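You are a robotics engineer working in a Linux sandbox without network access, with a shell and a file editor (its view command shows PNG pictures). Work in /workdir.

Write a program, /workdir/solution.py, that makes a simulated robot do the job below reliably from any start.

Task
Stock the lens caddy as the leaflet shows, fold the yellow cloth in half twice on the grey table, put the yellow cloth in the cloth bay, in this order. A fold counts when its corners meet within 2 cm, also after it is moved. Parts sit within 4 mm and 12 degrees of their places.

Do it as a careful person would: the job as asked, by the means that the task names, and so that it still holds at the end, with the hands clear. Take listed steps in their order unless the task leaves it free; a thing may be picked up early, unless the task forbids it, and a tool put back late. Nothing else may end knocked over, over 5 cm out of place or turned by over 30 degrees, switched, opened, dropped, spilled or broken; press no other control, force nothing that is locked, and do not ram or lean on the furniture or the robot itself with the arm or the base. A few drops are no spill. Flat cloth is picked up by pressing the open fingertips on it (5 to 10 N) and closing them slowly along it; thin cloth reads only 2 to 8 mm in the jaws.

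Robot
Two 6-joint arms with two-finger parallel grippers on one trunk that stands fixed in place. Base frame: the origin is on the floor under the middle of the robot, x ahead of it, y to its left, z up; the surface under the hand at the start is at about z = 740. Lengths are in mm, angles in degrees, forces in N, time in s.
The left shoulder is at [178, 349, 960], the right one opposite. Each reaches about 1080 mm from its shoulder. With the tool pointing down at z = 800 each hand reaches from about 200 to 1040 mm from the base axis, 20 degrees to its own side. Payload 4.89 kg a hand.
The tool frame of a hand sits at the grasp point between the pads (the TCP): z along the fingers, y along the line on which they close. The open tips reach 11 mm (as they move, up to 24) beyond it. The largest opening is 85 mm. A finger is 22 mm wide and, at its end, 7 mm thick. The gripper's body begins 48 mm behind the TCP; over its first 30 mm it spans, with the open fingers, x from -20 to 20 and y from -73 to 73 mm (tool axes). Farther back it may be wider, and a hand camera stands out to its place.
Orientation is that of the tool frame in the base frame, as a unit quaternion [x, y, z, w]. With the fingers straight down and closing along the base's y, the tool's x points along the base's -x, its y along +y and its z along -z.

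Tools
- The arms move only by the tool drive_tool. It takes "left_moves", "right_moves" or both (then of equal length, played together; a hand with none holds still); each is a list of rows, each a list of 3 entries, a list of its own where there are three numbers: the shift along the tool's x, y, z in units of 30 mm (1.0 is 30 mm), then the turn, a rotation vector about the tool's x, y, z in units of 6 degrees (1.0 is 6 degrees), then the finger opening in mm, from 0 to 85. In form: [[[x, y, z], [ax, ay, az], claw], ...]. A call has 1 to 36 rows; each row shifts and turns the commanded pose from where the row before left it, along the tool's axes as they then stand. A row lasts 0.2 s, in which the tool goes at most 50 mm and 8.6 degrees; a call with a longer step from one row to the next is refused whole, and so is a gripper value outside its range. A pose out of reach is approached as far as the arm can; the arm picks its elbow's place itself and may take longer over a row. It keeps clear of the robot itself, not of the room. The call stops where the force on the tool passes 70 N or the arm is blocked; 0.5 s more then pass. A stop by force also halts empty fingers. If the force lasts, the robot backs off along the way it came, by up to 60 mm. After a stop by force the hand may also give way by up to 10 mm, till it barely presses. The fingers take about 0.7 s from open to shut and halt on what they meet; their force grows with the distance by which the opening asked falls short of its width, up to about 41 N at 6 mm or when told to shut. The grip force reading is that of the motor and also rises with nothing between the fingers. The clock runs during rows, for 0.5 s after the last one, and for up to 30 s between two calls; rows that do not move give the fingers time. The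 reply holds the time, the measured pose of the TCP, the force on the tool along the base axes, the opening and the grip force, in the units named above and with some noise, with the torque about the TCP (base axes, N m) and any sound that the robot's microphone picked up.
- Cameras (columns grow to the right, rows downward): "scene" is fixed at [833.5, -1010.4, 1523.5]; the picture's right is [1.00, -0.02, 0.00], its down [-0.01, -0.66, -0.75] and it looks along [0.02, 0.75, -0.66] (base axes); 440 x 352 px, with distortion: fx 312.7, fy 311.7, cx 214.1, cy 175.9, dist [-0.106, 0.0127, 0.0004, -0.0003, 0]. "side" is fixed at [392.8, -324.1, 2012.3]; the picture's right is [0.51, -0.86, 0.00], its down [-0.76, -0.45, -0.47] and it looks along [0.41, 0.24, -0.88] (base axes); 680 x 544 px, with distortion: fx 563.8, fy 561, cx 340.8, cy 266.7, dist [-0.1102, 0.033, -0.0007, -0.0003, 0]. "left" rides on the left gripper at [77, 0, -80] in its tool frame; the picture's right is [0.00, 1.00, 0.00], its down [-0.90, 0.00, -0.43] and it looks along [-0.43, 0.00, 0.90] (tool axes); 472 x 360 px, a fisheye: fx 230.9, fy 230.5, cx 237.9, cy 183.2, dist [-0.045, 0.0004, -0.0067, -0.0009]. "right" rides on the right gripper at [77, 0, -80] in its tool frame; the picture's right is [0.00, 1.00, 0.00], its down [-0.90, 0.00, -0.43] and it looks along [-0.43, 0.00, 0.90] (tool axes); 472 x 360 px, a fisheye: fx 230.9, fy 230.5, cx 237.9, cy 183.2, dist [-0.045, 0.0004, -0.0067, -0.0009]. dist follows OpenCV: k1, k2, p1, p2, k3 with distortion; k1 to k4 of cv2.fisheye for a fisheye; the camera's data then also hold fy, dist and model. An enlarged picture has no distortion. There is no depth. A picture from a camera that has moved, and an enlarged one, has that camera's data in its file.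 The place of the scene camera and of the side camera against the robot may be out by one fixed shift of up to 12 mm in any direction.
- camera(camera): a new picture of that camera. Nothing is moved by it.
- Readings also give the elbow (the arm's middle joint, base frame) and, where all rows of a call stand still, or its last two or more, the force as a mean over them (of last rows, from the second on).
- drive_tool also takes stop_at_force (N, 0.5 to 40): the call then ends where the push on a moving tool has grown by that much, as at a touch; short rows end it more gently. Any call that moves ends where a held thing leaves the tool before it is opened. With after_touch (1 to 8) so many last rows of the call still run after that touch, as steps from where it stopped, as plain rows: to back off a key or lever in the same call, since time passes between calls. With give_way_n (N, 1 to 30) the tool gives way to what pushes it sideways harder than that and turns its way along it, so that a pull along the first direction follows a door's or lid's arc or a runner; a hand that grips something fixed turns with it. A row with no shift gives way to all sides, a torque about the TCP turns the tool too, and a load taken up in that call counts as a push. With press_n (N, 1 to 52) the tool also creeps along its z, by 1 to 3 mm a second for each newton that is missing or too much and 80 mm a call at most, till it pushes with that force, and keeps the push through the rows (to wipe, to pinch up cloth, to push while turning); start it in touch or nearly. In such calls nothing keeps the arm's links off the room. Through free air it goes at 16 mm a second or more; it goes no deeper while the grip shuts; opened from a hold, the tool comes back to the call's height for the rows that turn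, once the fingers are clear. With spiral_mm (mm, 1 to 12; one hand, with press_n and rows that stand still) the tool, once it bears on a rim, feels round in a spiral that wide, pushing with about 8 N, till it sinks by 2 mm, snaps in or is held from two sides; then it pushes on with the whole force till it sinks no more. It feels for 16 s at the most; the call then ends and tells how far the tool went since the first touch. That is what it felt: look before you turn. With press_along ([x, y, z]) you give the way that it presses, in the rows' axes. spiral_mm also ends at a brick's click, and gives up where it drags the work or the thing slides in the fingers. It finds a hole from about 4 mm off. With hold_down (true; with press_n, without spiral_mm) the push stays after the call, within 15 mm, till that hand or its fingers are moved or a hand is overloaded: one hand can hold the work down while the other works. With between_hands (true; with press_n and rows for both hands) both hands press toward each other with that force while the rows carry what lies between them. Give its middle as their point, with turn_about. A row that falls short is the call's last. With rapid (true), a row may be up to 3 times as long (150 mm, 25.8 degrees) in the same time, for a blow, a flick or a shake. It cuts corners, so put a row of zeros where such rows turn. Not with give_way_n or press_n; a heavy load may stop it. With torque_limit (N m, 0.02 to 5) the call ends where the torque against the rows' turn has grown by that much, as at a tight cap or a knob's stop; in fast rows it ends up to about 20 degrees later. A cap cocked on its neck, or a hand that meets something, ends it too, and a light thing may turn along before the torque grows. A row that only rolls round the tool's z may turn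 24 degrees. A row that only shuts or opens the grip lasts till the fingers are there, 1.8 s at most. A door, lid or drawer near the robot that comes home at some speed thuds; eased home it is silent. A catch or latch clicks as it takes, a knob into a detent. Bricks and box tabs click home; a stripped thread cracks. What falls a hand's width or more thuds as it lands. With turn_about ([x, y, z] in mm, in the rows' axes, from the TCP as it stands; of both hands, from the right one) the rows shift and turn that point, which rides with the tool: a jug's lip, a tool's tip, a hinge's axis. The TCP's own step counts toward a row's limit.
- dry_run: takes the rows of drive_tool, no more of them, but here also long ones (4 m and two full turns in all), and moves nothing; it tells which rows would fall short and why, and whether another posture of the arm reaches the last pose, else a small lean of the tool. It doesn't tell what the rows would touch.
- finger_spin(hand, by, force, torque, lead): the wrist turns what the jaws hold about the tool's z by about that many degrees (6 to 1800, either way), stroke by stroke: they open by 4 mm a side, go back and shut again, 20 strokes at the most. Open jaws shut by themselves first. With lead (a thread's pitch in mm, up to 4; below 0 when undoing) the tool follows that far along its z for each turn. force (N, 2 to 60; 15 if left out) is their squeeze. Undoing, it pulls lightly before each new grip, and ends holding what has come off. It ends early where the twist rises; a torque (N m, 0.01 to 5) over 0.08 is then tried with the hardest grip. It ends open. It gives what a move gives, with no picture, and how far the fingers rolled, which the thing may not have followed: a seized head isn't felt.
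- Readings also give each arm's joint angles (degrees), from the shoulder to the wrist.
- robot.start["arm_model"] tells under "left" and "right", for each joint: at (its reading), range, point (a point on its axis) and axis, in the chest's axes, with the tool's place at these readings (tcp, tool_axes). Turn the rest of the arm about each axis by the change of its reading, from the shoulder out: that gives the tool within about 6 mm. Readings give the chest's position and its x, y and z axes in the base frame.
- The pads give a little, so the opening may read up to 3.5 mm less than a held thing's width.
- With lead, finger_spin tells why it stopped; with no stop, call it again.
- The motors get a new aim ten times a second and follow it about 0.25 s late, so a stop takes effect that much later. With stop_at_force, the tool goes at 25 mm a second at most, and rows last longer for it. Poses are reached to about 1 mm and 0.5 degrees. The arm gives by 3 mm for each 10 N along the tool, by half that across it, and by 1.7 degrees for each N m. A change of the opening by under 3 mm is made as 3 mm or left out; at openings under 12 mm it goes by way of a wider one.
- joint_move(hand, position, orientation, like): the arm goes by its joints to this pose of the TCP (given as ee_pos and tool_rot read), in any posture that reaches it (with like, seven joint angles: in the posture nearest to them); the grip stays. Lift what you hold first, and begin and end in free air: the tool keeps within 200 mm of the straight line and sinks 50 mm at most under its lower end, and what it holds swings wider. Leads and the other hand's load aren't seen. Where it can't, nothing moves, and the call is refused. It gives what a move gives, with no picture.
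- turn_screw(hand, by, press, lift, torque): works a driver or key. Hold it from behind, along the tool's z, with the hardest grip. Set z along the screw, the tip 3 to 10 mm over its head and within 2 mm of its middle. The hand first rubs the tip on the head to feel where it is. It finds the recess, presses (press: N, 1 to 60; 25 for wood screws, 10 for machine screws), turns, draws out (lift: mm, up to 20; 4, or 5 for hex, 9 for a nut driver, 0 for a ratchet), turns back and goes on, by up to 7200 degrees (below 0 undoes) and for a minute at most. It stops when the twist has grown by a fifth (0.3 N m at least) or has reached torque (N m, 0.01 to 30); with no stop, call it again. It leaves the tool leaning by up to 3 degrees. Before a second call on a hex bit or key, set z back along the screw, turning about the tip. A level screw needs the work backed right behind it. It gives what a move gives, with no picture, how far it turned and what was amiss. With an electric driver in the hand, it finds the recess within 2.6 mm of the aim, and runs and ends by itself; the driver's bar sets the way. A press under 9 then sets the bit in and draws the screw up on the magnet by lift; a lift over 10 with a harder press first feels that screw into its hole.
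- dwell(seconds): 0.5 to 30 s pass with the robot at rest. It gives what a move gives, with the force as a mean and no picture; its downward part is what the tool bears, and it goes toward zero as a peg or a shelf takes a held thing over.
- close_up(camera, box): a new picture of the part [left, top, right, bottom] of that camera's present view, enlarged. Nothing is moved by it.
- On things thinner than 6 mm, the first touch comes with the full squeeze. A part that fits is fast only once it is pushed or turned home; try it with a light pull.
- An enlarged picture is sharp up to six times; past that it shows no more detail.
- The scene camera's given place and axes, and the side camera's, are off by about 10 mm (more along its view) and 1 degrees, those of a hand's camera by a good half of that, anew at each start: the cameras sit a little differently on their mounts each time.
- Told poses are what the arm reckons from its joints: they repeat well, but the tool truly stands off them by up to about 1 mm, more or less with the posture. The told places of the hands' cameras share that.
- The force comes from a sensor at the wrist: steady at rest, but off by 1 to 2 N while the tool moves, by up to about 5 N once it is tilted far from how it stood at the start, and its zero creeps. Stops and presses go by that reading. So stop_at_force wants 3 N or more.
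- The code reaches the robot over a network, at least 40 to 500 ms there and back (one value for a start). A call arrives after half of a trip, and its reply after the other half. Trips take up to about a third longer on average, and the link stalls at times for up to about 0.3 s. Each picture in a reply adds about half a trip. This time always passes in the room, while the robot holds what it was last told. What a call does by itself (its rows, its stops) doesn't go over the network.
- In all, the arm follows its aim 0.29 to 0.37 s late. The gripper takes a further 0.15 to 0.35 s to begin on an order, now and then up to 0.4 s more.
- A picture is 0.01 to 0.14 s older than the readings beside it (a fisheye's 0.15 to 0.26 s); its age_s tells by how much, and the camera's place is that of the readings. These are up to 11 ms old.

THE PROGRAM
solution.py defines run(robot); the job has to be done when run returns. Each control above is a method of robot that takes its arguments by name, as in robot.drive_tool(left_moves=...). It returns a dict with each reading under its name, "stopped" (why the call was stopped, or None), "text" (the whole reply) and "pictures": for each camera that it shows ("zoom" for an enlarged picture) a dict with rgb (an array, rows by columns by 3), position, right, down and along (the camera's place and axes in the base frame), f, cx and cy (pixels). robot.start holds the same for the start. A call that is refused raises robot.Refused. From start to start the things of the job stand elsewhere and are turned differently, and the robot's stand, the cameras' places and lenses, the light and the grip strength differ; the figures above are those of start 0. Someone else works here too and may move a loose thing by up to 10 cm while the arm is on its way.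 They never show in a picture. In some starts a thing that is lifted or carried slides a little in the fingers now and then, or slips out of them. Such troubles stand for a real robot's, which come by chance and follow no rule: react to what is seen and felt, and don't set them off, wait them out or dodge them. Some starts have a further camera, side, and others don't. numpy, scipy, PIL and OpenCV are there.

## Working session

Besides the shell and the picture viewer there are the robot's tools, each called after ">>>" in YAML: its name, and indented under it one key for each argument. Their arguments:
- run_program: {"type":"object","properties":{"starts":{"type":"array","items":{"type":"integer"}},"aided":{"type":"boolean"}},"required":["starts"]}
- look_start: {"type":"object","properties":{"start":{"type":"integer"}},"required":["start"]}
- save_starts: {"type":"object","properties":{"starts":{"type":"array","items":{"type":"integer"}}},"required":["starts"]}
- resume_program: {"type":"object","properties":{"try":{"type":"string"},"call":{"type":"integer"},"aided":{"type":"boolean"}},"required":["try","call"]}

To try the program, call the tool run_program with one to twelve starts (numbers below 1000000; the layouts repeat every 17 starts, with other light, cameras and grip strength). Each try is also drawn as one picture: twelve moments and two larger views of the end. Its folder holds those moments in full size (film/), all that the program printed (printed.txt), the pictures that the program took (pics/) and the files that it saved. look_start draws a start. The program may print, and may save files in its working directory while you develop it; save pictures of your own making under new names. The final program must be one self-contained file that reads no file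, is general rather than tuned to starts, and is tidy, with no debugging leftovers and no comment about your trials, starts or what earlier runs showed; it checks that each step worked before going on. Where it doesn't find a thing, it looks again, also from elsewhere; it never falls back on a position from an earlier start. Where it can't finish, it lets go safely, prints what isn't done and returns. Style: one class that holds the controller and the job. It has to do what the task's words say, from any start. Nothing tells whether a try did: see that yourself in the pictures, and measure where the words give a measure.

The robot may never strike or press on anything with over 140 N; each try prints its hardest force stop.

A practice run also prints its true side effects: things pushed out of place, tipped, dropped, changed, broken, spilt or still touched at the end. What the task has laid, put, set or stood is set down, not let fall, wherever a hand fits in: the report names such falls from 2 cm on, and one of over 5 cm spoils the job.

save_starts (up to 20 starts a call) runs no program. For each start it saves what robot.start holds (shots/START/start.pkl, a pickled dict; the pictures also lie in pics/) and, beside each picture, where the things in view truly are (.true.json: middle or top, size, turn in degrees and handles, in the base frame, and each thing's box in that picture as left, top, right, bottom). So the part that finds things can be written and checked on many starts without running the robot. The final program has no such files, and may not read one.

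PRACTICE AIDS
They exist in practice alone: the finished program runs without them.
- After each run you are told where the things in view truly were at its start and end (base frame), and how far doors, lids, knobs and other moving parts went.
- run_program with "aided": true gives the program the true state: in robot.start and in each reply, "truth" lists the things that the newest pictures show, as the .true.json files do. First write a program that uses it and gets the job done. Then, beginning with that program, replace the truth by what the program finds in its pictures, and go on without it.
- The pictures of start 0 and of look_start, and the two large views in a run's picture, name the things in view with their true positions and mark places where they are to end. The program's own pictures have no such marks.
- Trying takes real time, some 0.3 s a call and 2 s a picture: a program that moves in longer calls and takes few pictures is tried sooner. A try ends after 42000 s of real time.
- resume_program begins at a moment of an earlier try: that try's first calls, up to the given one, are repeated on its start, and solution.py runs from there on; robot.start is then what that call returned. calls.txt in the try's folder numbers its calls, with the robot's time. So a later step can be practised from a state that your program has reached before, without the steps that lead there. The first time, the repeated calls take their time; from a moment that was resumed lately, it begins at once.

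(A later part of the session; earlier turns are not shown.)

```bash
cd /workdir && cat src/60_cloth_see.py; cat src/dev.py
```

```text
    # ---------------------------------------------------------- seeing the cloth

    def spot_cloth(self, pictures):
        """Points all over the cloth, roughly; none if the pictures don't show it."""
        grid = self.plane(self.table[0], self.table[1], 8.0, TABLE_Z + 20)
        yellow = self.share(pictures, [self.coloured(picture, "yellow") for picture in pictures], grid)[0]
        return grid[ndimage.binary_opening(yellow > 0.5, iterations=2)]

    def cloth_mask(self, picture, pixels, least):
        """Which of a grid of pixels show the largest yellow patch; None if it has fewer than so many."""
        yellow = self.sample(self.coloured(picture, "yellow"), pixels) > 0.5
        patches = ndimage.label(ndimage.binary_opening(ndimage.binary_closing(yellow, iterations=2)))[0]
        sizes = np.bincount(patches.ravel(), minlength=2)[1:]
        if sizes.max() < least:
            return None
        mask = ndimage.binary_fill_holes(patches == 1 + sizes.argmax())
        tone = self.sample(picture["tone"], pixels)
        tint = 1 - tone[..., 2] / np.maximum(tone[..., 0], 0.05)
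        mask = (ndimage.binary_erosion(mask, iterations=3)
                | ndimage.binary_dilation(mask, iterations=2) & (tint > 0.62 * np.median(tint[mask])))
        return ndimage.gaussian_filter(mask.astype(float), 1.0) > 0.5

    def trace(self, picture, low, high):
        """The cloth as a picture shows it from above, mapped at 1 mm to the pixel between two places; or None.

        depth is the distance from its outline, positive inside, and rough how much it is creased.
        """
        grid = self.plane(low, high, 1.0, self.ground((low + high) / 2) + 2)
        pixels = self.project(picture, grid)
        tone = self.sample(picture["tone"], pixels)
        mask = self.cloth_mask(picture, pixels, 0.07 * CLOTH ** 2)
        if mask is None:
            return None
        outline = max(cv2.findContours(mask.astype(np.uint8), cv2.RETR_EXTERNAL, cv2.CHAIN_APPROX_NONE)[0], key=len)
        outline = ndimage.gaussian_filter1d(outline[:, 0, ::-1].astype(float), 1.5, axis=0, mode="wrap")
        run = np.cumsum(np.linalg.norm(outline - np.roll(outline, 1, 0), axis=1))
        outline = np.stack([np.interp(np.arange(0, run[-1], 1.0), run, axis, period=run[-1]) for axis in outline.T], -1)
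        depth = ndimage.distance_transform_edt(mask) - ndimage.distance_transform_edt(~mask)
        shade = np.log(tone[..., :2].mean(-1) + 0.05)
        rough = ndimage.gaussian_gradient_magnitude(shade, 2.0) * (depth > 5)
        shown = ndimage.binary_erosion(self.sample(picture["open"], pixels) > 0.99)
        return dict(grid=grid, origin=grid[0, 0, :2], depth=depth, rough=rough, outline=outline + grid[0, 0, :2],
                    middle=grid[mask].mean(0), area=mask.sum() / CLOTH ** 2, whole=shown[depth > -4].all(), eye=picture["eye"])

    def relief(self, pictures, grid):
        """How high the cloth stands over a grid: the level at which its weave matches in pictures taken side by side."""
        levels = np.arange(-7.5, 50, 1.5)
        layers = [np.dstack([np.log(picture["rgb"][..., :2].mean(-1) + 8), picture["open"] * self.coloured(picture, "yellow")])
                  for picture in pictures]
        costs = []
        for level in levels:
            weaves, missed = [], 0.0
            for picture, layer in zip(pictures, layers):
                shade, yellow = cv2.split(self.sample(layer, self.project(picture, grid + level * UP)))
                weave = ndimage.gaussian_filter(shade, 1.0) - ndimage.gaussian_filter(shade, (1.0, 3.5))
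                weaves.append(weave / np.sqrt(cv2.GaussianBlur(weave ** 2, (0, 0), 3.0) + 1e-6))
                missed += (1 - yellow) / len(pictures)
            costs.append(cv2.GaussianBlur(np.var(weaves, 0) + 0.6 * missed, (0, 0), 4.0))
        best = np.clip(np.argmin(costs, 0), 1, len(levels) - 2)
        below, at, above = np.take_along_axis(np.array(costs), np.array([best - 1, best, best + 1]), 0)
        height = levels[best] + 1.5 * np.clip((below - above) / np.maximum(2 * (below + above - 2 * at), 1e-6), -1, 1)
        glare = self.sample(pictures[0]["rgb"][..., 0], self.project(pictures[0], grid)) > 250
        return np.where((at < 0.62 * np.median(costs, 0)) & (ndimage.uniform_filter(1.0 * glare, 15) < 0.4), height, 0.0)

    def mapped(self, cloth, key, points):
        """The values of one of the cloth's maps at these points."""
        return self.sample(cloth[key], (np.asarray(points)[..., :2] - cloth["origin"])[..., ::-1], -300.0)

    def bends(self, cloth, arm):
        """The angle at each point of the outline between the points that far along it on both sides."""
        outline = cloth["outline"]
        ahead, behind = (self.unit(np.roll(outline, shift, 0) - outline) for shift in (-arm, arm))
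        angles = np.degrees(np.arccos(np.clip(np.sum(ahead * behind, -1), -1, 1)))
        return np.where(self.mapped(cloth, "depth", outline + 11 * self.unit(ahead + behind)) > 0, angles, 180)

    def vertices(self, cloth):
        """The outline's corners, each with its place, its angle and the ends of its two straight sides.

        clean tells how flat and square it is, and trust how likely it is a corner of the cloth itself:
        those are sharp, where a fold is round, and often have a whole side of the cloth beside them.
        """
        outline, angles = cloth["outline"], self.bends(cloth, 22)
        tips = np.clip(ndimage.minimum_filter1d(self.bends(cloth, 6), 17, mode="wrap"), 100, 150)
        found = []
        for index in np.flatnonzero((angles == ndimage.minimum_filter1d(angles, 41, mode="wrap")) & (angles < 145)):
            place, ways, ends = outline[index], [], []
            for way in (1, -1):
                side = np.roll(outline, -index, 0)[::way][4:int(1.1 * CLOTH)]
                ways.append(self.unit(side[30:50].mean(0) - side[:12].mean(0)))
                lengths = [length for length in range(10, len(side), 3)
                           if self.bow(side[:length]) < 2.5 + 0.035 * length]
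                ends.append(side[max(lengths, default=10)])
            angle = np.degrees(np.arccos(ways[0] @ ways[1]))
            patch = self.plane((6, 6), (56, 56), 2.0, 0)[..., :2].reshape(-1, 2)
            rough = np.percentile(self.mapped(cloth, "rough", place + patch[patch.sum(1) < 70] @ ways), 95)
            runs = np.linalg.norm(ends - place, axis=1)
            clean = np.exp(-((angle - 90) / 24) ** 2 - (rough / 0.022) ** 2) * min(1.0, runs.min() / 60)
            whole = np.exp(-((runs - 0.97 * CLOTH) / 20) ** 2).max()
            odds = np.exp((116 - tips[index]) / 10 + 1.7 * whole + 1.9 * clean + 0.09 * max(0, 75 - angle))
            found.append(dict(place=place, angle=angle, ends=ends, clean=clean, trust=odds / (1 + odds)))
        return found

    def bow(self, line):
        """How far a line of points strays from the chord between its ends."""
        along = self.unit(line[-1] - line[0])
        return np.abs((line - line[0]) @ [-along[1], along[0]]).max()

    def see_cloth(self, near):
        """Looks down on the cloth near a place till it is wholly in view; returns its map, or None."""
        hands = HANDS if self.ground(near) > TABLE_Z else HANDS[::-1]
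        for hand, distance in ((hands[0], 370), (hands[0], 370), (hands[0], 450), (hands[1], 450)):
            middle = np.r_[near[:2], self.ground(near) + 2]
            poses = [self.viewpoint(hand, middle + [0, aside, 0], distance, 0) for aside in (0, 60, -60)]
            if any(pose is None for pose in poses):
                continue
            self.park(OTHER[hand])
            self.opening[hand] = 85.0
            if self.travel(hand, poses[0], rest=2):
                continue
            cloth = self.trace(self.look(hand), middle - 280, middle + 280)
            if cloth is not None and cloth["whole"]:
                low, high = cloth["outline"].min(0) - 20, cloth["outline"].max(0) + 20
                bounds = np.c_[cloth["outline"], np.full(len(cloth["outline"]), middle[2])][::10, None] + 25 * AROUND
                pictures = [self.look(hand, bounds)]
                for pose in poses[1:]:
                    self.go(hand, pose, rest=3)
                    pictures.append(self.look(hand, bounds))
                cloth = self.trace(pictures[0], low, high)
                self.keep("cloth", dict(p=pictures, t=self.truth("yellow cloth"), low=low, high=high))
            if cloth is not None and cloth["whole"]:
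                return dict(cloth, height=self.relief(pictures, cloth["grid"]))
            near = near if cloth is None else cloth["middle"]
        return None

    def leeway(self, points):
        """How far these points lie inside the free part of the table."""
        return self.sample(self.free, (points[..., :2] - self.table[0] + 200)[..., ::-1] / 4, -200.0)

    def find_cloth(self, near):
        """The cloth's map, from near a place or else from wherever on the table it lies."""
        for hand in (*HANDS[::-1], None):
            cloth = None if near is None else self.see_cloth(near)
            if cloth is not None:
                self.cl("STATE")
                return cloth
            points = self.spot_cloth(self.overview(hand)) if hand else []
            near = np.median(points, 0) if len(points) else None
        raise self.Unfinished("the cloth was not found")

    def map_room(self):
        """Maps the free part of the table and fills what stands on it with balls."""
        grid = self.plane(self.table[0] - 200, self.table[1] + 200, 4.0, TABLE_Z)
        local = self.caddy[1].inv().apply(grid.reshape(-1, 3) - self.caddy[0]).reshape(grid.shape)
        outside = (np.abs(local[..., :2]) - CADDY_HALF).max(-1)
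        free = ((grid[..., :2] > self.table[0]) & (grid[..., :2] < self.table[1])).all(-1) & (outside > 0)
        walls = (np.abs(outside + 2) < 2) | (outside < 0) & (np.abs(local[..., 1] - BAY_MIDDLE[1] + BAY_HALF[1] + 2) < 2)
        balls = [np.insert(grid[walls][::3] + (CADDY_TOP - 5) * UP, 3, 5.0, axis=1)]
        for name, (foot, rotation) in self.parts.items():
            radius = PARTS[name]["hole"][2]
            axis = np.linspace(radius, self.height(name) - radius / 2, 5)[:, None] * rotation.apply(UP)
            balls.append(np.insert(foot + axis, 3, radius + 2, axis=1))
            free &= np.linalg.norm(grid[..., :2] - foot[:2], axis=-1) > radius + 10
        if self.leaflet is not None:
            behind, aside, _ = np.moveaxis(grid - self.leaflet, -1, 0)
            free &= (behind < -8) | (behind > EASEL_DEPTH) | (np.abs(aside) > EASEL_HALF + 8)
            board = [self.leaflet + [6, y, 4] + share * EASEL_TOP for share in np.linspace(0, 1, 13)
                     for y in np.linspace(8 - EASEL_HALF, EASEL_HALF - 8, 15)]
            balls.append(np.insert(board, 3, 22.0, axis=1))
        self.free = 4 * (ndimage.distance_transform_edt(free) - ndimage.distance_transform_edt(~free))
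        self.clutter = np.vstack(balls)

    # DEV ONLY
    logf = None
    count = 0
    def note(self, *a, picture=None, shape=None, body=None, image=None, marks=None):
        import time
        if Job.logf is None:
            Job.logf = open("log.txt", "w"); Job.t0 = time.time()
        def f(x):
            if isinstance(x, (float, np.floating)): return "%.2f" % x
            if isinstance(x, np.ndarray): return str(np.round(x.astype(float), 1).tolist()).replace(" ", "")
            return str(x)
        tag = ""
        if picture is not None or image is not None:
            Job.count += 1; tag = "n%03d" % Job.count
            im = image if image is not None else picture["rgb"].copy()
            im = np.ascontiguousarray(im)
            if shape is not None and body is not None:
                pts, _, _ = shape(picture, body)
                for u in self.project(picture, body[0] + body[1].apply(pts)):
                    if np.abs(u).max() < 5000: cv2.circle(im, (int(u[0] * 16), int(u[1] * 16)), 10, (255, 0, 255), -1, cv2.LINE_AA, 4)
            if marks is not None:
                for u in self.project(picture, np.asarray(marks, float).reshape(-1, 3)):
                    if np.abs(u).max() < 5000: cv2.circle(im, (int(u[0]), int(u[1])), 3, (255, 0, 0), 1)
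            cv2.imwrite(tag + "_" + str(a[0]).replace(" ", "_")[:20] + ".jpg", im[..., ::-1], [1, 92])
        print("%5.0f %6.1f c%d" % (time.time() - Job.t0, self.now["time_s"], getattr(self.robot, "calls", 0)), tag, *map(f, a), file=Job.logf, flush=True)
    def keep(self, name, data):
        import pickle
        def slim(x):
            if isinstance(x, dict): return {k: slim(v) for k, v in x.items() if k not in ("tone", "hsv", "open") and not isinstance(k, tuple)}
            if isinstance(x, (list, tuple)): return [slim(v) for v in x]
            return x
        Job.count += 1
        pickle.dump(slim(data), open("k%03d_%s.pkl" % (Job.count, name), "wb"))
    def truth(self, name):
        return getattr(self.robot, "seen", {}).get(name)


class Counted:
    def __init__(s, r):
        s.r, s.calls, s.start, s.Refused, s.seen = r, 0, r.start, r.Refused, {}
        s.take(r.start)
    def take(s, out):
        for t in out.get("truth") or []:
            old = s.seen.get(t["name"])
            if old and t["name"] == "lens caddy" and getattr(s, "job", None) and (np.abs(np.subtract(t["centre"], old["centre"])).max() > 0.9 or abs(t["yaw"] - old["yaw"]) > 0.9):
                s.job.note("CADDY MOVED", np.subtract(t["centre"], old["centre"]), t["yaw"] - old["yaw"], *[np.array(out.get(h + k, [0])) for h in HANDS for k in ("_ee_pos", "_gripper_width", "_force")])
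            s.seen[t["name"]] = t
    def __getattr__(s, k):
        def call(**kw):
            s.calls += 1; out = getattr(s.r, k)(**kw); s.take(out); return out
        return call



def _cl(s, tag=''):
    c = s.truth('yellow cloth')
    if not c: return None
    q = np.array(c['own_corners'])
    s.note('CL', tag, q.astype(int).tolist(), c['top_z'], c['lies_open'], 'sides', np.linalg.norm(q - np.roll(q, 1, 0), axis=1).round(), 'diag', np.linalg.norm(q[:2] - q[2:], axis=1).round())
    return q
def _shot(s, tag, centre, size=420, cams=('scene', 'side')):
    for cam in cams:
        c = s.robot.start['pictures'].get(cam)
        if c is None: continue
        c = s.mounted(c, np.zeros(6)); u = s.project(c, np.array(centre, float)); k = size / 2 * c['f'] / np.linalg.norm(centre - c['eye'])
        H, W = c['rgb'].shape[:2]
        try: r = s.robot.close_up(camera=cam, box=[int(max(0, u[0] - k)), int(max(0, u[1] - k)), int(min(W, u[0] + k)), int(min(H, u[1] + k))])
        except s.robot.Refused: continue
        s.note(tag + '_' + cam, image=r['pictures']['zoom']['rgb'])
def _hang(s): s.cl('hang'); s.note('widths', s.width('left'), s.width('right')); return True
Job.cl, Job.shot, Job.dev_hang, Job.dev_laid = _cl, _shot, _hang, lambda s: s.cl('laid')
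def _setup(s):
    tb = s.truth('grey table'); tc = np.array(tb.get('top', tb.get('centre')))[:2]
    s.table = np.array([tc - [242, 585], tc + [242, 585]]); cd = s.truth('lens caddy')
    s.caddy = np.r_[cd['centre'][:2], TABLE_Z], s.turn(cd['yaw'])
    s.parts = {n: (np.r_[s.truth(n)['centre'][:2], TABLE_Z], Rotation.identity()) for n in PARTS if s.truth(n)}
    s.leaflet = np.r_[tc + [47, -370], TABLE_Z]; s.map_room()
Job.dev_setup = _setup
def _tq(s): return np.array(s.truth('yellow cloth')['own_corners'], float)
def _shake(s, way, amp, n, rows=1):
    out = {}
    for h in s.pinched:
        d = s.attitude(s.pose(h)).inv().apply(np.array(way, float) * amp) / 30
        row = lambda k: [(k * d / rows).tolist(), [0, 0, 0], 0.0]
        out[h] = [row(.5)] * rows + ([row(-1)] * rows + [row(1)] * rows) * n + [row(-.5)] * rows + [row(0)] * 6
    s.drive(out, rapid=True)
def _flip(s):
    s.facing += 180; s.pinched = {h: (-side, tw - 180, p) for h, (side, tw, p) in s.pinched.items()}
def _view(s, tag):
    c = s.see_cloth(np.array(s.truth('yellow cloth')['centre'])); return c, s.cl('STATE ' + tag)
Job.tq, Job.dev_shake, Job.dev_flip, Job.view = _tq, _shake, _flip, _view
KEEP = 'pinched facing opening mount skews grey table caddy parts stocked free clutter heap'.split()
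def _save(s, **more):
    s.now = s.robot.dwell(seconds=0.5)
    import pickle
    pickle.dump({**{k: getattr(s, k) for k in KEEP}, **more}, open('state_%.1f.pkl' % s.now['time_s'], 'wb')); s.note('SAVED')
def _load(s):
    import pickle, glob
    fs = sorted(f for dt in (0, -.1, -.2, -.3, -.4, -.5, -.6, -.7, -.8, -.9, -1.0) for f in glob.glob('/workdir/runs/*_start%d/state_%.1f.pkl' % (s.S, s.robot.t0 + dt)))
    if not fs: return False
    for k, v in pickle.load(open(fs[-1], 'rb')).items(): setattr(s, k, v)
    s.note('LOADED', fs[-1]); return True
Job.save, Job.load = _save, _load
def _free(s, corners):
    q = s.cl('look'); s.note('free corners', *corners, 'err', *[(q[np.linalg.norm(q[:, :2] - c, axis=1).argmin()] - np.r_[c, 740]) for c in corners])
Job.dev_free = _free
Job.dev_tag = ''
def _trust(s, corner):
    return int(np.linalg.norm(s.tq()[:, :2] - corner['place'], axis=1).min()) if s.truth('yellow cloth') else -1
Job.dev_trust = _trust
def _pairs(s, tag):
    if not s.truth('yellow cloth'): return
    q = s.tq(); d = np.linalg.norm(q[:, None] - q, axis=-1)
    s.note('PAIRS', tag, 'ab %d cd %d | ad %d bc %d | ac %d bd %d' % (d[0, 1], d[2, 3], d[0, 3], d[1, 2], d[0, 2], d[1, 3]))
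Job.pairs = _pairs
Job.dev_scoop, Job.dev_lever, Job.dev_limit = 55.0, 50.0, 1e9
Job.dev_late = lambda s: s.now['time_s'] > s.dev_limit
Job.dev_splay, Job.dev_iron, Job.dev_grip, Job.dev_step = 0.25, 3.0, (32.0, 10, 1), lambda s, step: step
def _held(s, name, picture, body, foot, upright):
    t = s.truth(name)
    if not t: return
    mid = s.height(name) / 2 * UP
    s.note('HELD', name, 'true-prior', np.array(t['centre']) - foot - upright.apply(mid), 'true-fit', np.array(t['centre']) - body[0] - body[1].apply(mid), 'tilt true', t.get('tilt'), 'prior', s.tilt((foot, upright)), 'fit', s.tilt(body))
Job.dev_held = _held
Job.dev_press, Job.dev_speed, Job.dev_leans, Job.dev_aside, Job.dev_shots = 4, 8.0, (40, 35, 30), 15.0, ()
def _peek(s, tag):
    if tag in s.dev_shots or 'all' in s.dev_shots:
        for h in HANDS:
            if np.abs(s.pose(h) - HOME[h]).max() > 50:
                p = s.look(h); s.note(tag + '_' + h, image=p['rgb']); mid = s.tips(h)
        s.shot(tag, mid + [40, 0, 0], 380, ('scene',))
    s.cl(tag); s.pairs(tag)
Job.dev_peek = _peek
def _side(s, side, flaws):
    if s.truth('yellow cloth'): s.note('SIDE', side, np.array(flaws), 'true', np.linalg.norm(s.tq()[None, :, :2] - side[:, None], axis=-1).min(1))
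def _free(s, corners, misses, shifts):
    if not s.truth('yellow cloth'): return s.note('free corners', s.folds, 'blunt', np.array(misses), 'shifts', shifts)
    q = s.tq(); s.note('free corners', s.folds, 'blunt', np.array(misses), 'shifts', shifts, 'err', *[(q[np.argsort(np.linalg.norm(q[:, :2] - c, axis=1))[:1 + s.folds]] - np.r_[c, 740]) for c in corners])
Job.dev_side, Job.dev_free = _side, _free
```

```bash
cd /workdir && for s in 72 74 75 76 77 78 79 80 81 82 83; do echo "== $s: $(grep -E 'unshifted' runs/047_start$s/log.txt | awk '{ if ($4 ~ /^n/) printf "%s:%s %s/%s  ", $4, $6, $7, $8}')"; done; cat mont.py; python3 mont.py 3 1500 runs/047_start76/n084_* $(ls runs/047_start77/n*unshifted* | head -2) $(ls runs/047_start83/n*unshifted* | head -3)
```

```text
== 72: 
== 74: n111:left 55/1076  
== 75: n119:left 36/1059  n132:left 26/1059  n166:left 43/1089  n186:left 57/1195  
== 76: n084:left 423/1120  n088:left 282/1119  n093:left 195/1203  n097:left 277/1184  n107:left 305/1139  n111:left 431/1087  
== 77: n090:left 237/1003  n094:left 227/1124  n099:left 118/1117  n118:left 615/1156  n122:left 650/1171  n125:left 65/827  n132:left 140/1138  
== 78: 
== 79: n087:left 62/990  n095:left 26/1045  n114:left 41/1097  
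== 80: 
== 81: 
== 82: 
== 83: n081:left 700/1056  n085:left 191/1096  n090:left 749/1037  n094:left 272/1051  n099:left 449/1053  n103:left 757/1060  n106:left 27/841  n109:left 151/1120  n128:left 808/1129  n132:left 325/1122  
import sys,glob,cv2,numpy as np,os
def mont(files,out='/tmp/a.png',cols=3,w=560):
    ims=[]
    for f in files:
        im=cv2.imread(f); s=w/max(im.shape[:2]); im=cv2.resize(im,None,fx=s,fy=s,interpolation=cv2.INTER_CUBIC if s>1 else cv2.INTER_AREA)
        cv2.putText(im,os.path.basename(f)[:-4],(4,14),0,0.5,(0,0,255),1); ims.append(im)
    H=max(i.shape[0] for i in ims)
    ims=[cv2.copyMakeBorder(i,0,H-i.shape[0],0,w-i.shape[1],0) for i in ims]
    while len(ims)%cols: ims.append(ims[0]*0)
    cv2.imwrite(out,np.vstack([np.hstack(ims[i:i+cols]) for i in range(0,len(ims),cols)]))
if __name__=='__main__':
    mont(sys.argv[3:],cols=int(sys.argv[1]),w=int(sys.argv[2]))
```

View /tmp/a.png

```text
read_image /tmp/a.png failed: ret.returncode=1, ret.stderr=b'convert: the picture is 4500x2288 pixels; each side may be at most 4096\n'
```

```bash
cd /workdir && python3 mont.py 3 520 runs/047_start76/n084_* $(ls runs/047_start77/n*unshifted* | head -1) runs/047_start77/n118* $(ls runs/047_start83/n*unshifted* | head -3)
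```

```text
(no output)
```

View /tmp/a.png

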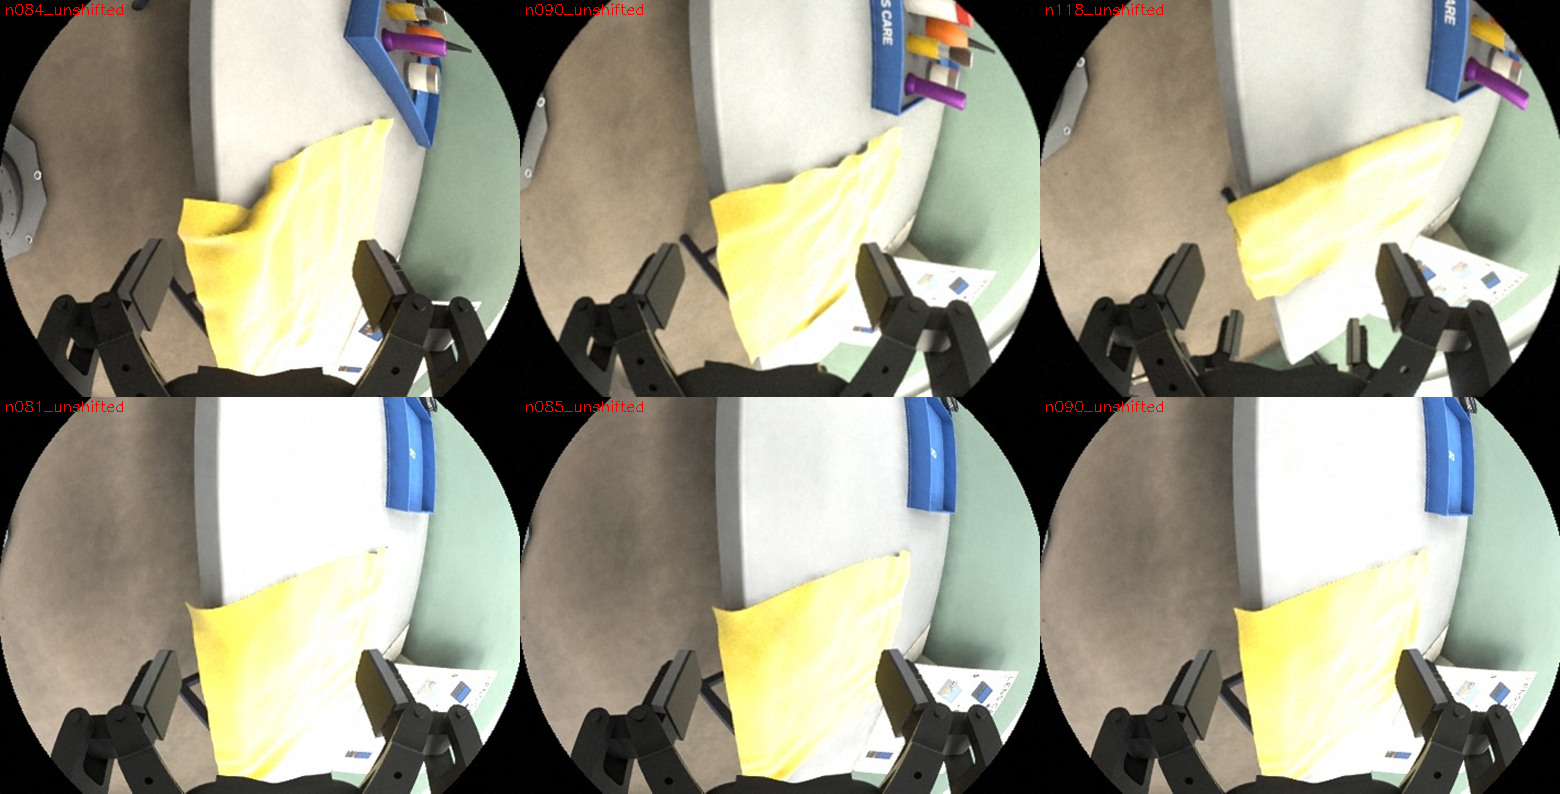

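```bash
cd /workdir && cat src/20_camera.py
```

```text
    # ----------------------------------------------------------------- cameras

    @staticmethod
    def project(picture, points):
        """The pixels at which a picture shows these points."""
        seen = (np.asarray(points, float) - picture["eye"]) @ picture["axes"]
        if picture.get("model") == "fisheye":
            aside = np.maximum(np.hypot(seen[..., 0], seen[..., 1]), 1e-9)
            angle = np.minimum(np.arctan2(aside, seen[..., 2]), 1.4)
            scale = angle * np.polyval(np.r_[picture["dist"][::-1], 1.0], angle ** 2) / aside
        else:
            scale = 1 / np.maximum(seen[..., 2], 1e-3)
        focal = np.array([picture["f"], picture.get("fy", picture["f"])])
        return seen[..., :2] * scale[..., None] * focal + [picture["cx"], picture["cy"]]

    @staticmethod
    def sample(image, pixels, outside=0.0):
        """The image's values at these pixels."""
        flat = np.clip(pixels.reshape(-1, 2), -9, 9999).astype(np.float32)
        grid = np.resize(flat, (len(flat) // 1000 + 1, 1000, 2))
        values = cv2.remap(np.asarray(image, np.float32), grid, None, cv2.INTER_LINEAR,
                           borderValue=(outside,) * 4)
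        return values.reshape(-1, *image.shape[2:])[:len(flat)].reshape(*pixels.shape[:-1], *image.shape[2:])

    @staticmethod
    def mounted(picture, mount):
        """The picture with its camera put right by the mount's shift and turn."""
        u, _, v = np.linalg.svd(np.array([picture["right"], picture["down"], picture["along"]]).T)
        axes = u @ v
        return dict(picture, eye=picture["position"] + axes @ mount[:3],
                    axes=axes @ Rotation.from_rotvec(mount[3:], degrees=True).as_matrix())

    def camera_at(self, hand, pose):
        """The hand's camera, without a picture, as it stands at a pose."""
        rotation = self.attitude(pose)
        told = {key: rotation.apply(self.lens[hand][key]) for key in ("position", "right", "down", "along")}
        told["position"] += pose[:3]
        return self.mounted({**self.lens[hand], **told}, self.mount[hand])

    def look(self, hand, points=None):
        """A new picture from a hand's camera, enlarged to the points if any are given."""
        pose = self.pose(hand)
        box = None
        if points is not None:
            pixels = self.project(self.camera_at(hand, pose), points).reshape(-1, 2)
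            low = np.maximum(pixels.min(0) - 3, 0)
            high = np.minimum(pixels.max(0) + 3, self.lens[hand]["rgb"].shape[1::-1])
            if 20 < (high - low).min() and (high - low).max() < 300:
                box = [int(edge) for edge in np.r_[low, high]]
        if box:
            picture = self.robot.close_up(camera=hand, box=box)["pictures"]["zoom"]
        else:
            picture = self.robot.camera(camera=hand)["pictures"][hand]
        return self.develop(hand, picture, pose, self.width(hand))

    def develop(self, hand, picture, pose, opening):
        """Adds to a picture its true camera, what the fingers hide, and colours set by the table's grey."""
        self.skews[hand].append(picture["position"] - pose[:3] - self.attitude(pose).apply(CAMERA_PLACE))
        position = picture["position"] - np.median(self.skews[hand], 0)
        picture = self.mounted(dict(picture, hand=hand, position=position, opening=opening), self.mount[hand])
        rgb = picture["rgb"].astype(np.float32)
        hidden = np.zeros(rgb.shape[:2], np.uint8)
        if picture.get("model") == "fisheye":
            rows, columns = np.indices(hidden.shape)
            hidden[np.hypot(columns - picture["cx"], rows - picture["cy"]) > 0.99 * picture["f"]] = 1
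        margin = 1.5 if self.mount[hand].any() else 6.0
        boxes = self.hand_boxes(opening)[:9]
        boxes[3, 0, 1], boxes[7, 1, 1] = max(boxes[3, 0, 1], 10), min(boxes[7, 1, 1], -10)
        boxes[8, 1, 2] = -55
        for low, high in boxes:
            corners = np.stack(np.meshgrid(*np.linspace(low - margin, high + margin, 4).T), -1).reshape(-1, 3)
            pixels = self.project(picture, pose[:3] + self.attitude(pose).apply(corners))
            cv2.fillConvexPoly(hidden, cv2.convexHull(np.clip(pixels, -3000, 3000).astype(np.int32)), 1)
        picture["open"] = 1.0 - hidden
        shown = rgb[hidden == 0]
        grey = shown[(np.ptp(shown, axis=1) < 0.2 * shown.max(1)) & (shown @ [1, -1.84, 1] > 0) & (shown.max(1) < 250)]
        if len(grey) > 500:
            grey = grey[grey.sum(1) > 0.6 * np.percentile(grey.sum(1), 90)]
            self.grey[hand] = np.maximum(np.median(grey, 0), 30)
        picture["tone"] = cv2.GaussianBlur(rgb, (0, 0), 0.7) / self.grey[hand].astype(np.float32)
        picture["hsv"] = cv2.cvtColor(picture["tone"], cv2.COLOR_RGB2HSV)
        return picture

    def coloured(self, picture, colour):
        """Which pixels show this colour."""
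        hue, saturation, value = np.moveaxis(picture["hsv"], -1, 0)
        if colour in COLOURS:
            first, last, pale, dark = COLOURS[colour]
            sheen = np.clip((value - 0.85) / 0.15, 0, 1) * (colour == "yellow")
            return ((hue - first) % 360 < last - first + 14 * sheen) & (saturation > pale - 0.2 * sheen) & (value > dark)
        if colour == "black":
            return value < 0.47
        if colour == "dusky":
            return (value < 0.34) | self.coloured(picture, "violet")
        if colour == "brown":
            return (value < 0.85) & (saturation < 0.55)
        if colour in ("white", "steel"):
            return (saturation < 0.25) & (value > 0.25)
        return value > -1

    @staticmethod
    def plane(low, high, pitch, z):
        """A level grid of points, indexed by x and then by y."""
        x, y = np.meshgrid(np.arange(low[0], high[0], pitch), np.arange(low[1], high[1], pitch), indexing="ij")
        return np.stack([x, y, np.full(x.shape, float(z))], -1)

    def share(self, pictures, images, grid):
        """The mean of an image per picture over the pictures that show each grid point, and their count."""
        total, count = np.zeros(grid.shape[:-1]), np.zeros(grid.shape[:-1])
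        for picture, image in zip(pictures, images):
            pixels = self.project(picture, grid)
            shown = self.sample(picture["open"], pixels) > 0.99
            total += shown * self.sample(image, pixels)
            count += shown
        return total / np.maximum(count, 1), count

    def viewpoint(self, hand, point, distance, yaw, lean=0.0):
        """The pose at which the camera sees the point from that far, clear of the fingers, or None.

        With no lean the fingers point straight down. The hand leans out as far as reach and wall demand.
        """
        point = np.asarray(point, float)
        yaw = self.wrap(yaw, self.bearing(hand, point))
        out = self.outward(hand, point, yaw)
        for more in range(0, 55, 5):
            pose = np.array([0, 0, 0, yaw, lean + more * out[0], more * out[1]], float)
            pose[:3] = point - self.attitude(pose).apply(distance * SIGHT + CAMERA_PLACE)
            if self.fits(hand, pose, 10) and self.corners(pose, 85.0)[:, 2].min() > TABLE_Z + 115:
                return pose
        return None

    # ---------------------------------------------------- fitting known shapes

    def drawn(self, picture, body, points, tangents):
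        """Pixels and pixel normals of a body's edge points, and the pixels per mm at each."""
        places = body[0] + body[1].apply(points)
        pixels = self.project(picture, places)
        along = self.unit(self.project(picture, places + 0.5 * body[1].apply(tangents)) - pixels)
        normals = np.stack([along[:, 1], -along[:, 0]], -1)
        across = self.unit(np.cross(body[1].apply(tangents), places - picture["eye"]))
        scale = np.abs(np.sum((self.project(picture, places + across) - pixels) * normals, -1))
        return pixels, normals, np.maximum(scale, 0.1)

    def edge_strength(self, picture, pixels, normals, blur):
        """How clearly, from 0 to 1, the picture has an edge across each normal."""
        key = ("tensor", round(blur, 1))
        if key not in picture:
            smooth = cv2.GaussianBlur(np.log(picture["tone"] + 0.12), (0, 0), max(0.6, 0.6 * blur))
            dy, dx = np.gradient(smooth, axis=(0, 1))
            tensor = np.stack([(dx * dx).sum(-1), (dx * dy).sum(-1), (dy * dy).sum(-1)], -1)
            picture[key] = cv2.GaussianBlur(tensor, (0, 0), max(0.5, 0.5 * blur)) * (1.5 + blur) ** 2
        xx, xy, yy = np.moveaxis(self.sample(picture[key], pixels), -1, 0)
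        across = xx * normals[..., 0] ** 2 + 2 * xy * normals[..., 0] * normals[..., 1] + yy * normals[..., 1] ** 2
        step = np.sqrt(np.maximum(across, 0)) - np.sqrt(np.maximum(xx + yy - across, 0))
        return np.maximum(step, 0) / (np.abs(step) + 0.12)

    def sweep(self, picture, shape, body, shifts, pitch):
        """How well the shape fits the picture at each of these shifts from the body's place."""
        points, tangents, patches = shape(picture, body)
        _, normals, scale = self.drawn(picture, body, points, tangents)
        pixels = self.project(picture, body[0] + shifts[:, None] + body[1].apply(points))
        shown = self.sample(picture["open"], pixels) > 0.99
        strength = self.edge_strength(picture, pixels, normals, 0.5 * pitch * np.median(scale))
        score = np.where(shown, strength, 0.15).mean(1)
        right = []
        for colour, places in patches.items():
            pixels = self.project(picture, body[0] + shifts[:, None] + body[1].apply(places))
            shown = self.sample(picture["open"], pixels) > 0.99
            right.append(np.where(shown, self.sample(self.coloured(picture, colour), pixels), 0.5).mean(1))
        return score * np.mean(right, 0) ** 2 if right else score

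    def search(self, picture, shape, body, span, pitch):
        """The best fit of the shape within span of the body's place, and its score."""
        shifts = self.plane((-span, -span), (span + 0.1, span + 0.1), pitch, 0).reshape(-1, 3)
        scores = self.sweep(picture, shape, body, shifts, pitch)
        return (body[0] + shifts[scores.argmax()], body[1]), scores.max()

    def match(self, picture, shape, body, reach):
        """Pairs the shape's edge points with the nearest clear edges within reach mm of them."""
        points, tangents, _ = shape(picture, body)
        pixels, normals, scale = self.drawn(picture, body, points, tangents)
        offsets = np.linspace(-1, 1, 41) * (reach * scale[:, None] + 1.5)
        line = pixels[:, None] + offsets[..., None] * normals[:, None]
        aside = normals[:, None, ::-1] * [1, -1]
        strip = sum(self.sample(picture["tone"], line + k * aside) for k in (-1.5, 0, 1.5)) / 3
        slope = np.linalg.norm(ndimage.gaussian_filter1d(strip, 1.5, axis=1, order=1), axis=-1)
        slope /= (strip.mean((1, 2))[:, None] + 0.12) * np.diff(offsets)[:, :1]
        peak = (slope > np.roll(slope, 1, 1)) & (slope >= np.roll(slope, -1, 1))
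        peak[:, [0, -1]] = False
        best = (slope * peak * np.exp(-np.linspace(-1.3, 1.3, 41) ** 2)).argmax(1)
        index = np.arange(len(points))
        shown = self.sample(picture["open"], line).min(1) > 0.99
        found = shown & peak[index, best] & (slope[index, best] > 0.03)
        return dict(picture=picture, points=points[found], pixels=line[index, best][found],
                    normals=normals[found] / scale[found, None], shown=shown.sum())

    def solve(self, matches, body, slack, axes=Rotation.identity()):
        """Moves the body, by about slack along and about the axes, onto its matched edges.

        With twelve slacks the camera's mount is fitted too. Returns the body and how
        much of its visible outline lies on edges.
        """
        slack = np.asarray(slack, float)
        free = slack > 0
        hand = matches[0]["picture"]["hand"]

        def unpack(values):
            change = np.zeros(len(slack))
            change[free] = values * slack[free]
            swing = Rotation.from_rotvec(axes.apply(change[3:6]), degrees=True)
            return (body[0] + axes.apply(change[:3]), swing * body[1]), change[6:]

        def misses(values):
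            moved, mount = unpack(values)
            out = []
            for pair in matches:
                picture = self.mounted(pair["picture"], mount) if len(mount) else pair["picture"]
                pixels = self.project(picture, moved[0] + moved[1].apply(pair["points"]).reshape(-1, 3))
                out.append(np.sum((pixels - pair["pixels"]) * pair["normals"], -1))
            return np.concatenate(out + [0.3 * values])

        if sum(len(pair["points"]) for pair in matches) < 12:
            return body, 0.0
        rough = least_squares(misses, np.zeros(free.sum()), loss="soft_l1", f_scale=0.3)
        fine = least_squares(misses, rough.x, loss="cauchy", f_scale=0.3)
        moved, mount = unpack(fine.x)
        if len(mount):
            self.mount[hand] = mount
        pixel = np.concatenate([np.linalg.norm(pair["normals"], axis=-1) for pair in matches])
        close = np.sum(np.abs(fine.fun[:-free.sum()]) < np.maximum(0.7, pixel))
        return moved, close / sum(pair["shown"] for pair in matches)

    def align(self, picture, shape, body, slack, reaches=(2.5, 1.2), axes=Rotation.identity()):
        """Fits the shape to the picture's edges from close by."""
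        quality = 0.0
        for reach in reaches:
            body, quality = self.solve([self.match(picture, shape, body, reach)], body, slack, axes)
        return body, quality
```

```bash
cd /workdir && grep -B3 -A1 -E 'tab left' runs/047_start83/log.txt runs/047_start77/log.txt | grep free | head; python3 mont.py 4 390 $(ls runs/047_start83/n*free* | head -4) $(ls runs/047_start77/n*free* | head -4); python3 - <<'E'
import cv2,glob,numpy as np
for f in ['runs/047_start83/n081_unshifted.jpg','runs/047_start83/n090_unshifted.jpg','runs/047_start77/n118_unshifted.jpg','runs/047_start76/n084_unshifted.jpg']:
    im=cv2.imread(f)[...,::-1]
    print(f, [im[260,x].tolist() for x in range(190,340,15)], im[100,260])
E
```

```text
runs/047_start83/log.txt- 5055 1393.6 c689 n111 free
runs/047_start83/log.txt- 5057 1393.6 c690 n113 free
runs/047_start77/log.txt- 3035  902.2 c503 n101 free
runs/047_start77/log.txt- 3036  902.2 c504 n103 free
runs/047_start77/log.txt- 6297 1454.5 c773 n134 free
runs/047_start77/log.txt- 6298 1454.5 c774 n136 free
runs/047_start83/n081_unshifted.jpg [[255, 254, 131], [254, 255, 128], [252, 253, 177], [254, 255, 198], [255, 254, 224], [255, 255, 234], [254, 254, 252], [254, 254, 226], [254, 255, 239], [96, 83, 48]] [255 255 255]
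runs/047_start83/n090_unshifted.jpg [[255, 255, 130], [255, 254, 136], [254, 254, 168], [254, 255, 197], [253, 254, 212], [255, 255, 227], [254, 255, 247], [255, 255, 229], [255, 255, 232], [92, 80, 42]] [254 254 254]
runs/047_start77/n118_unshifted.jpg [[247, 231, 156], [255, 255, 163], [255, 253, 168], [236, 233, 214], [255, 255, 245], [254, 254, 255], [255, 255, 253], [251, 251, 251], [85, 78, 52], [61, 55, 41]] [206 208 197]
runs/047_start76/n084_unshifted.jpg [[253, 229, 105], [255, 250, 114], [252, 254, 144], [255, 254, 242], [253, 254, 188], [254, 254, 202], [255, 255, 224], [251, 253, 229], [254, 254, 246], [87, 72, 43]] [254 248 234]
```

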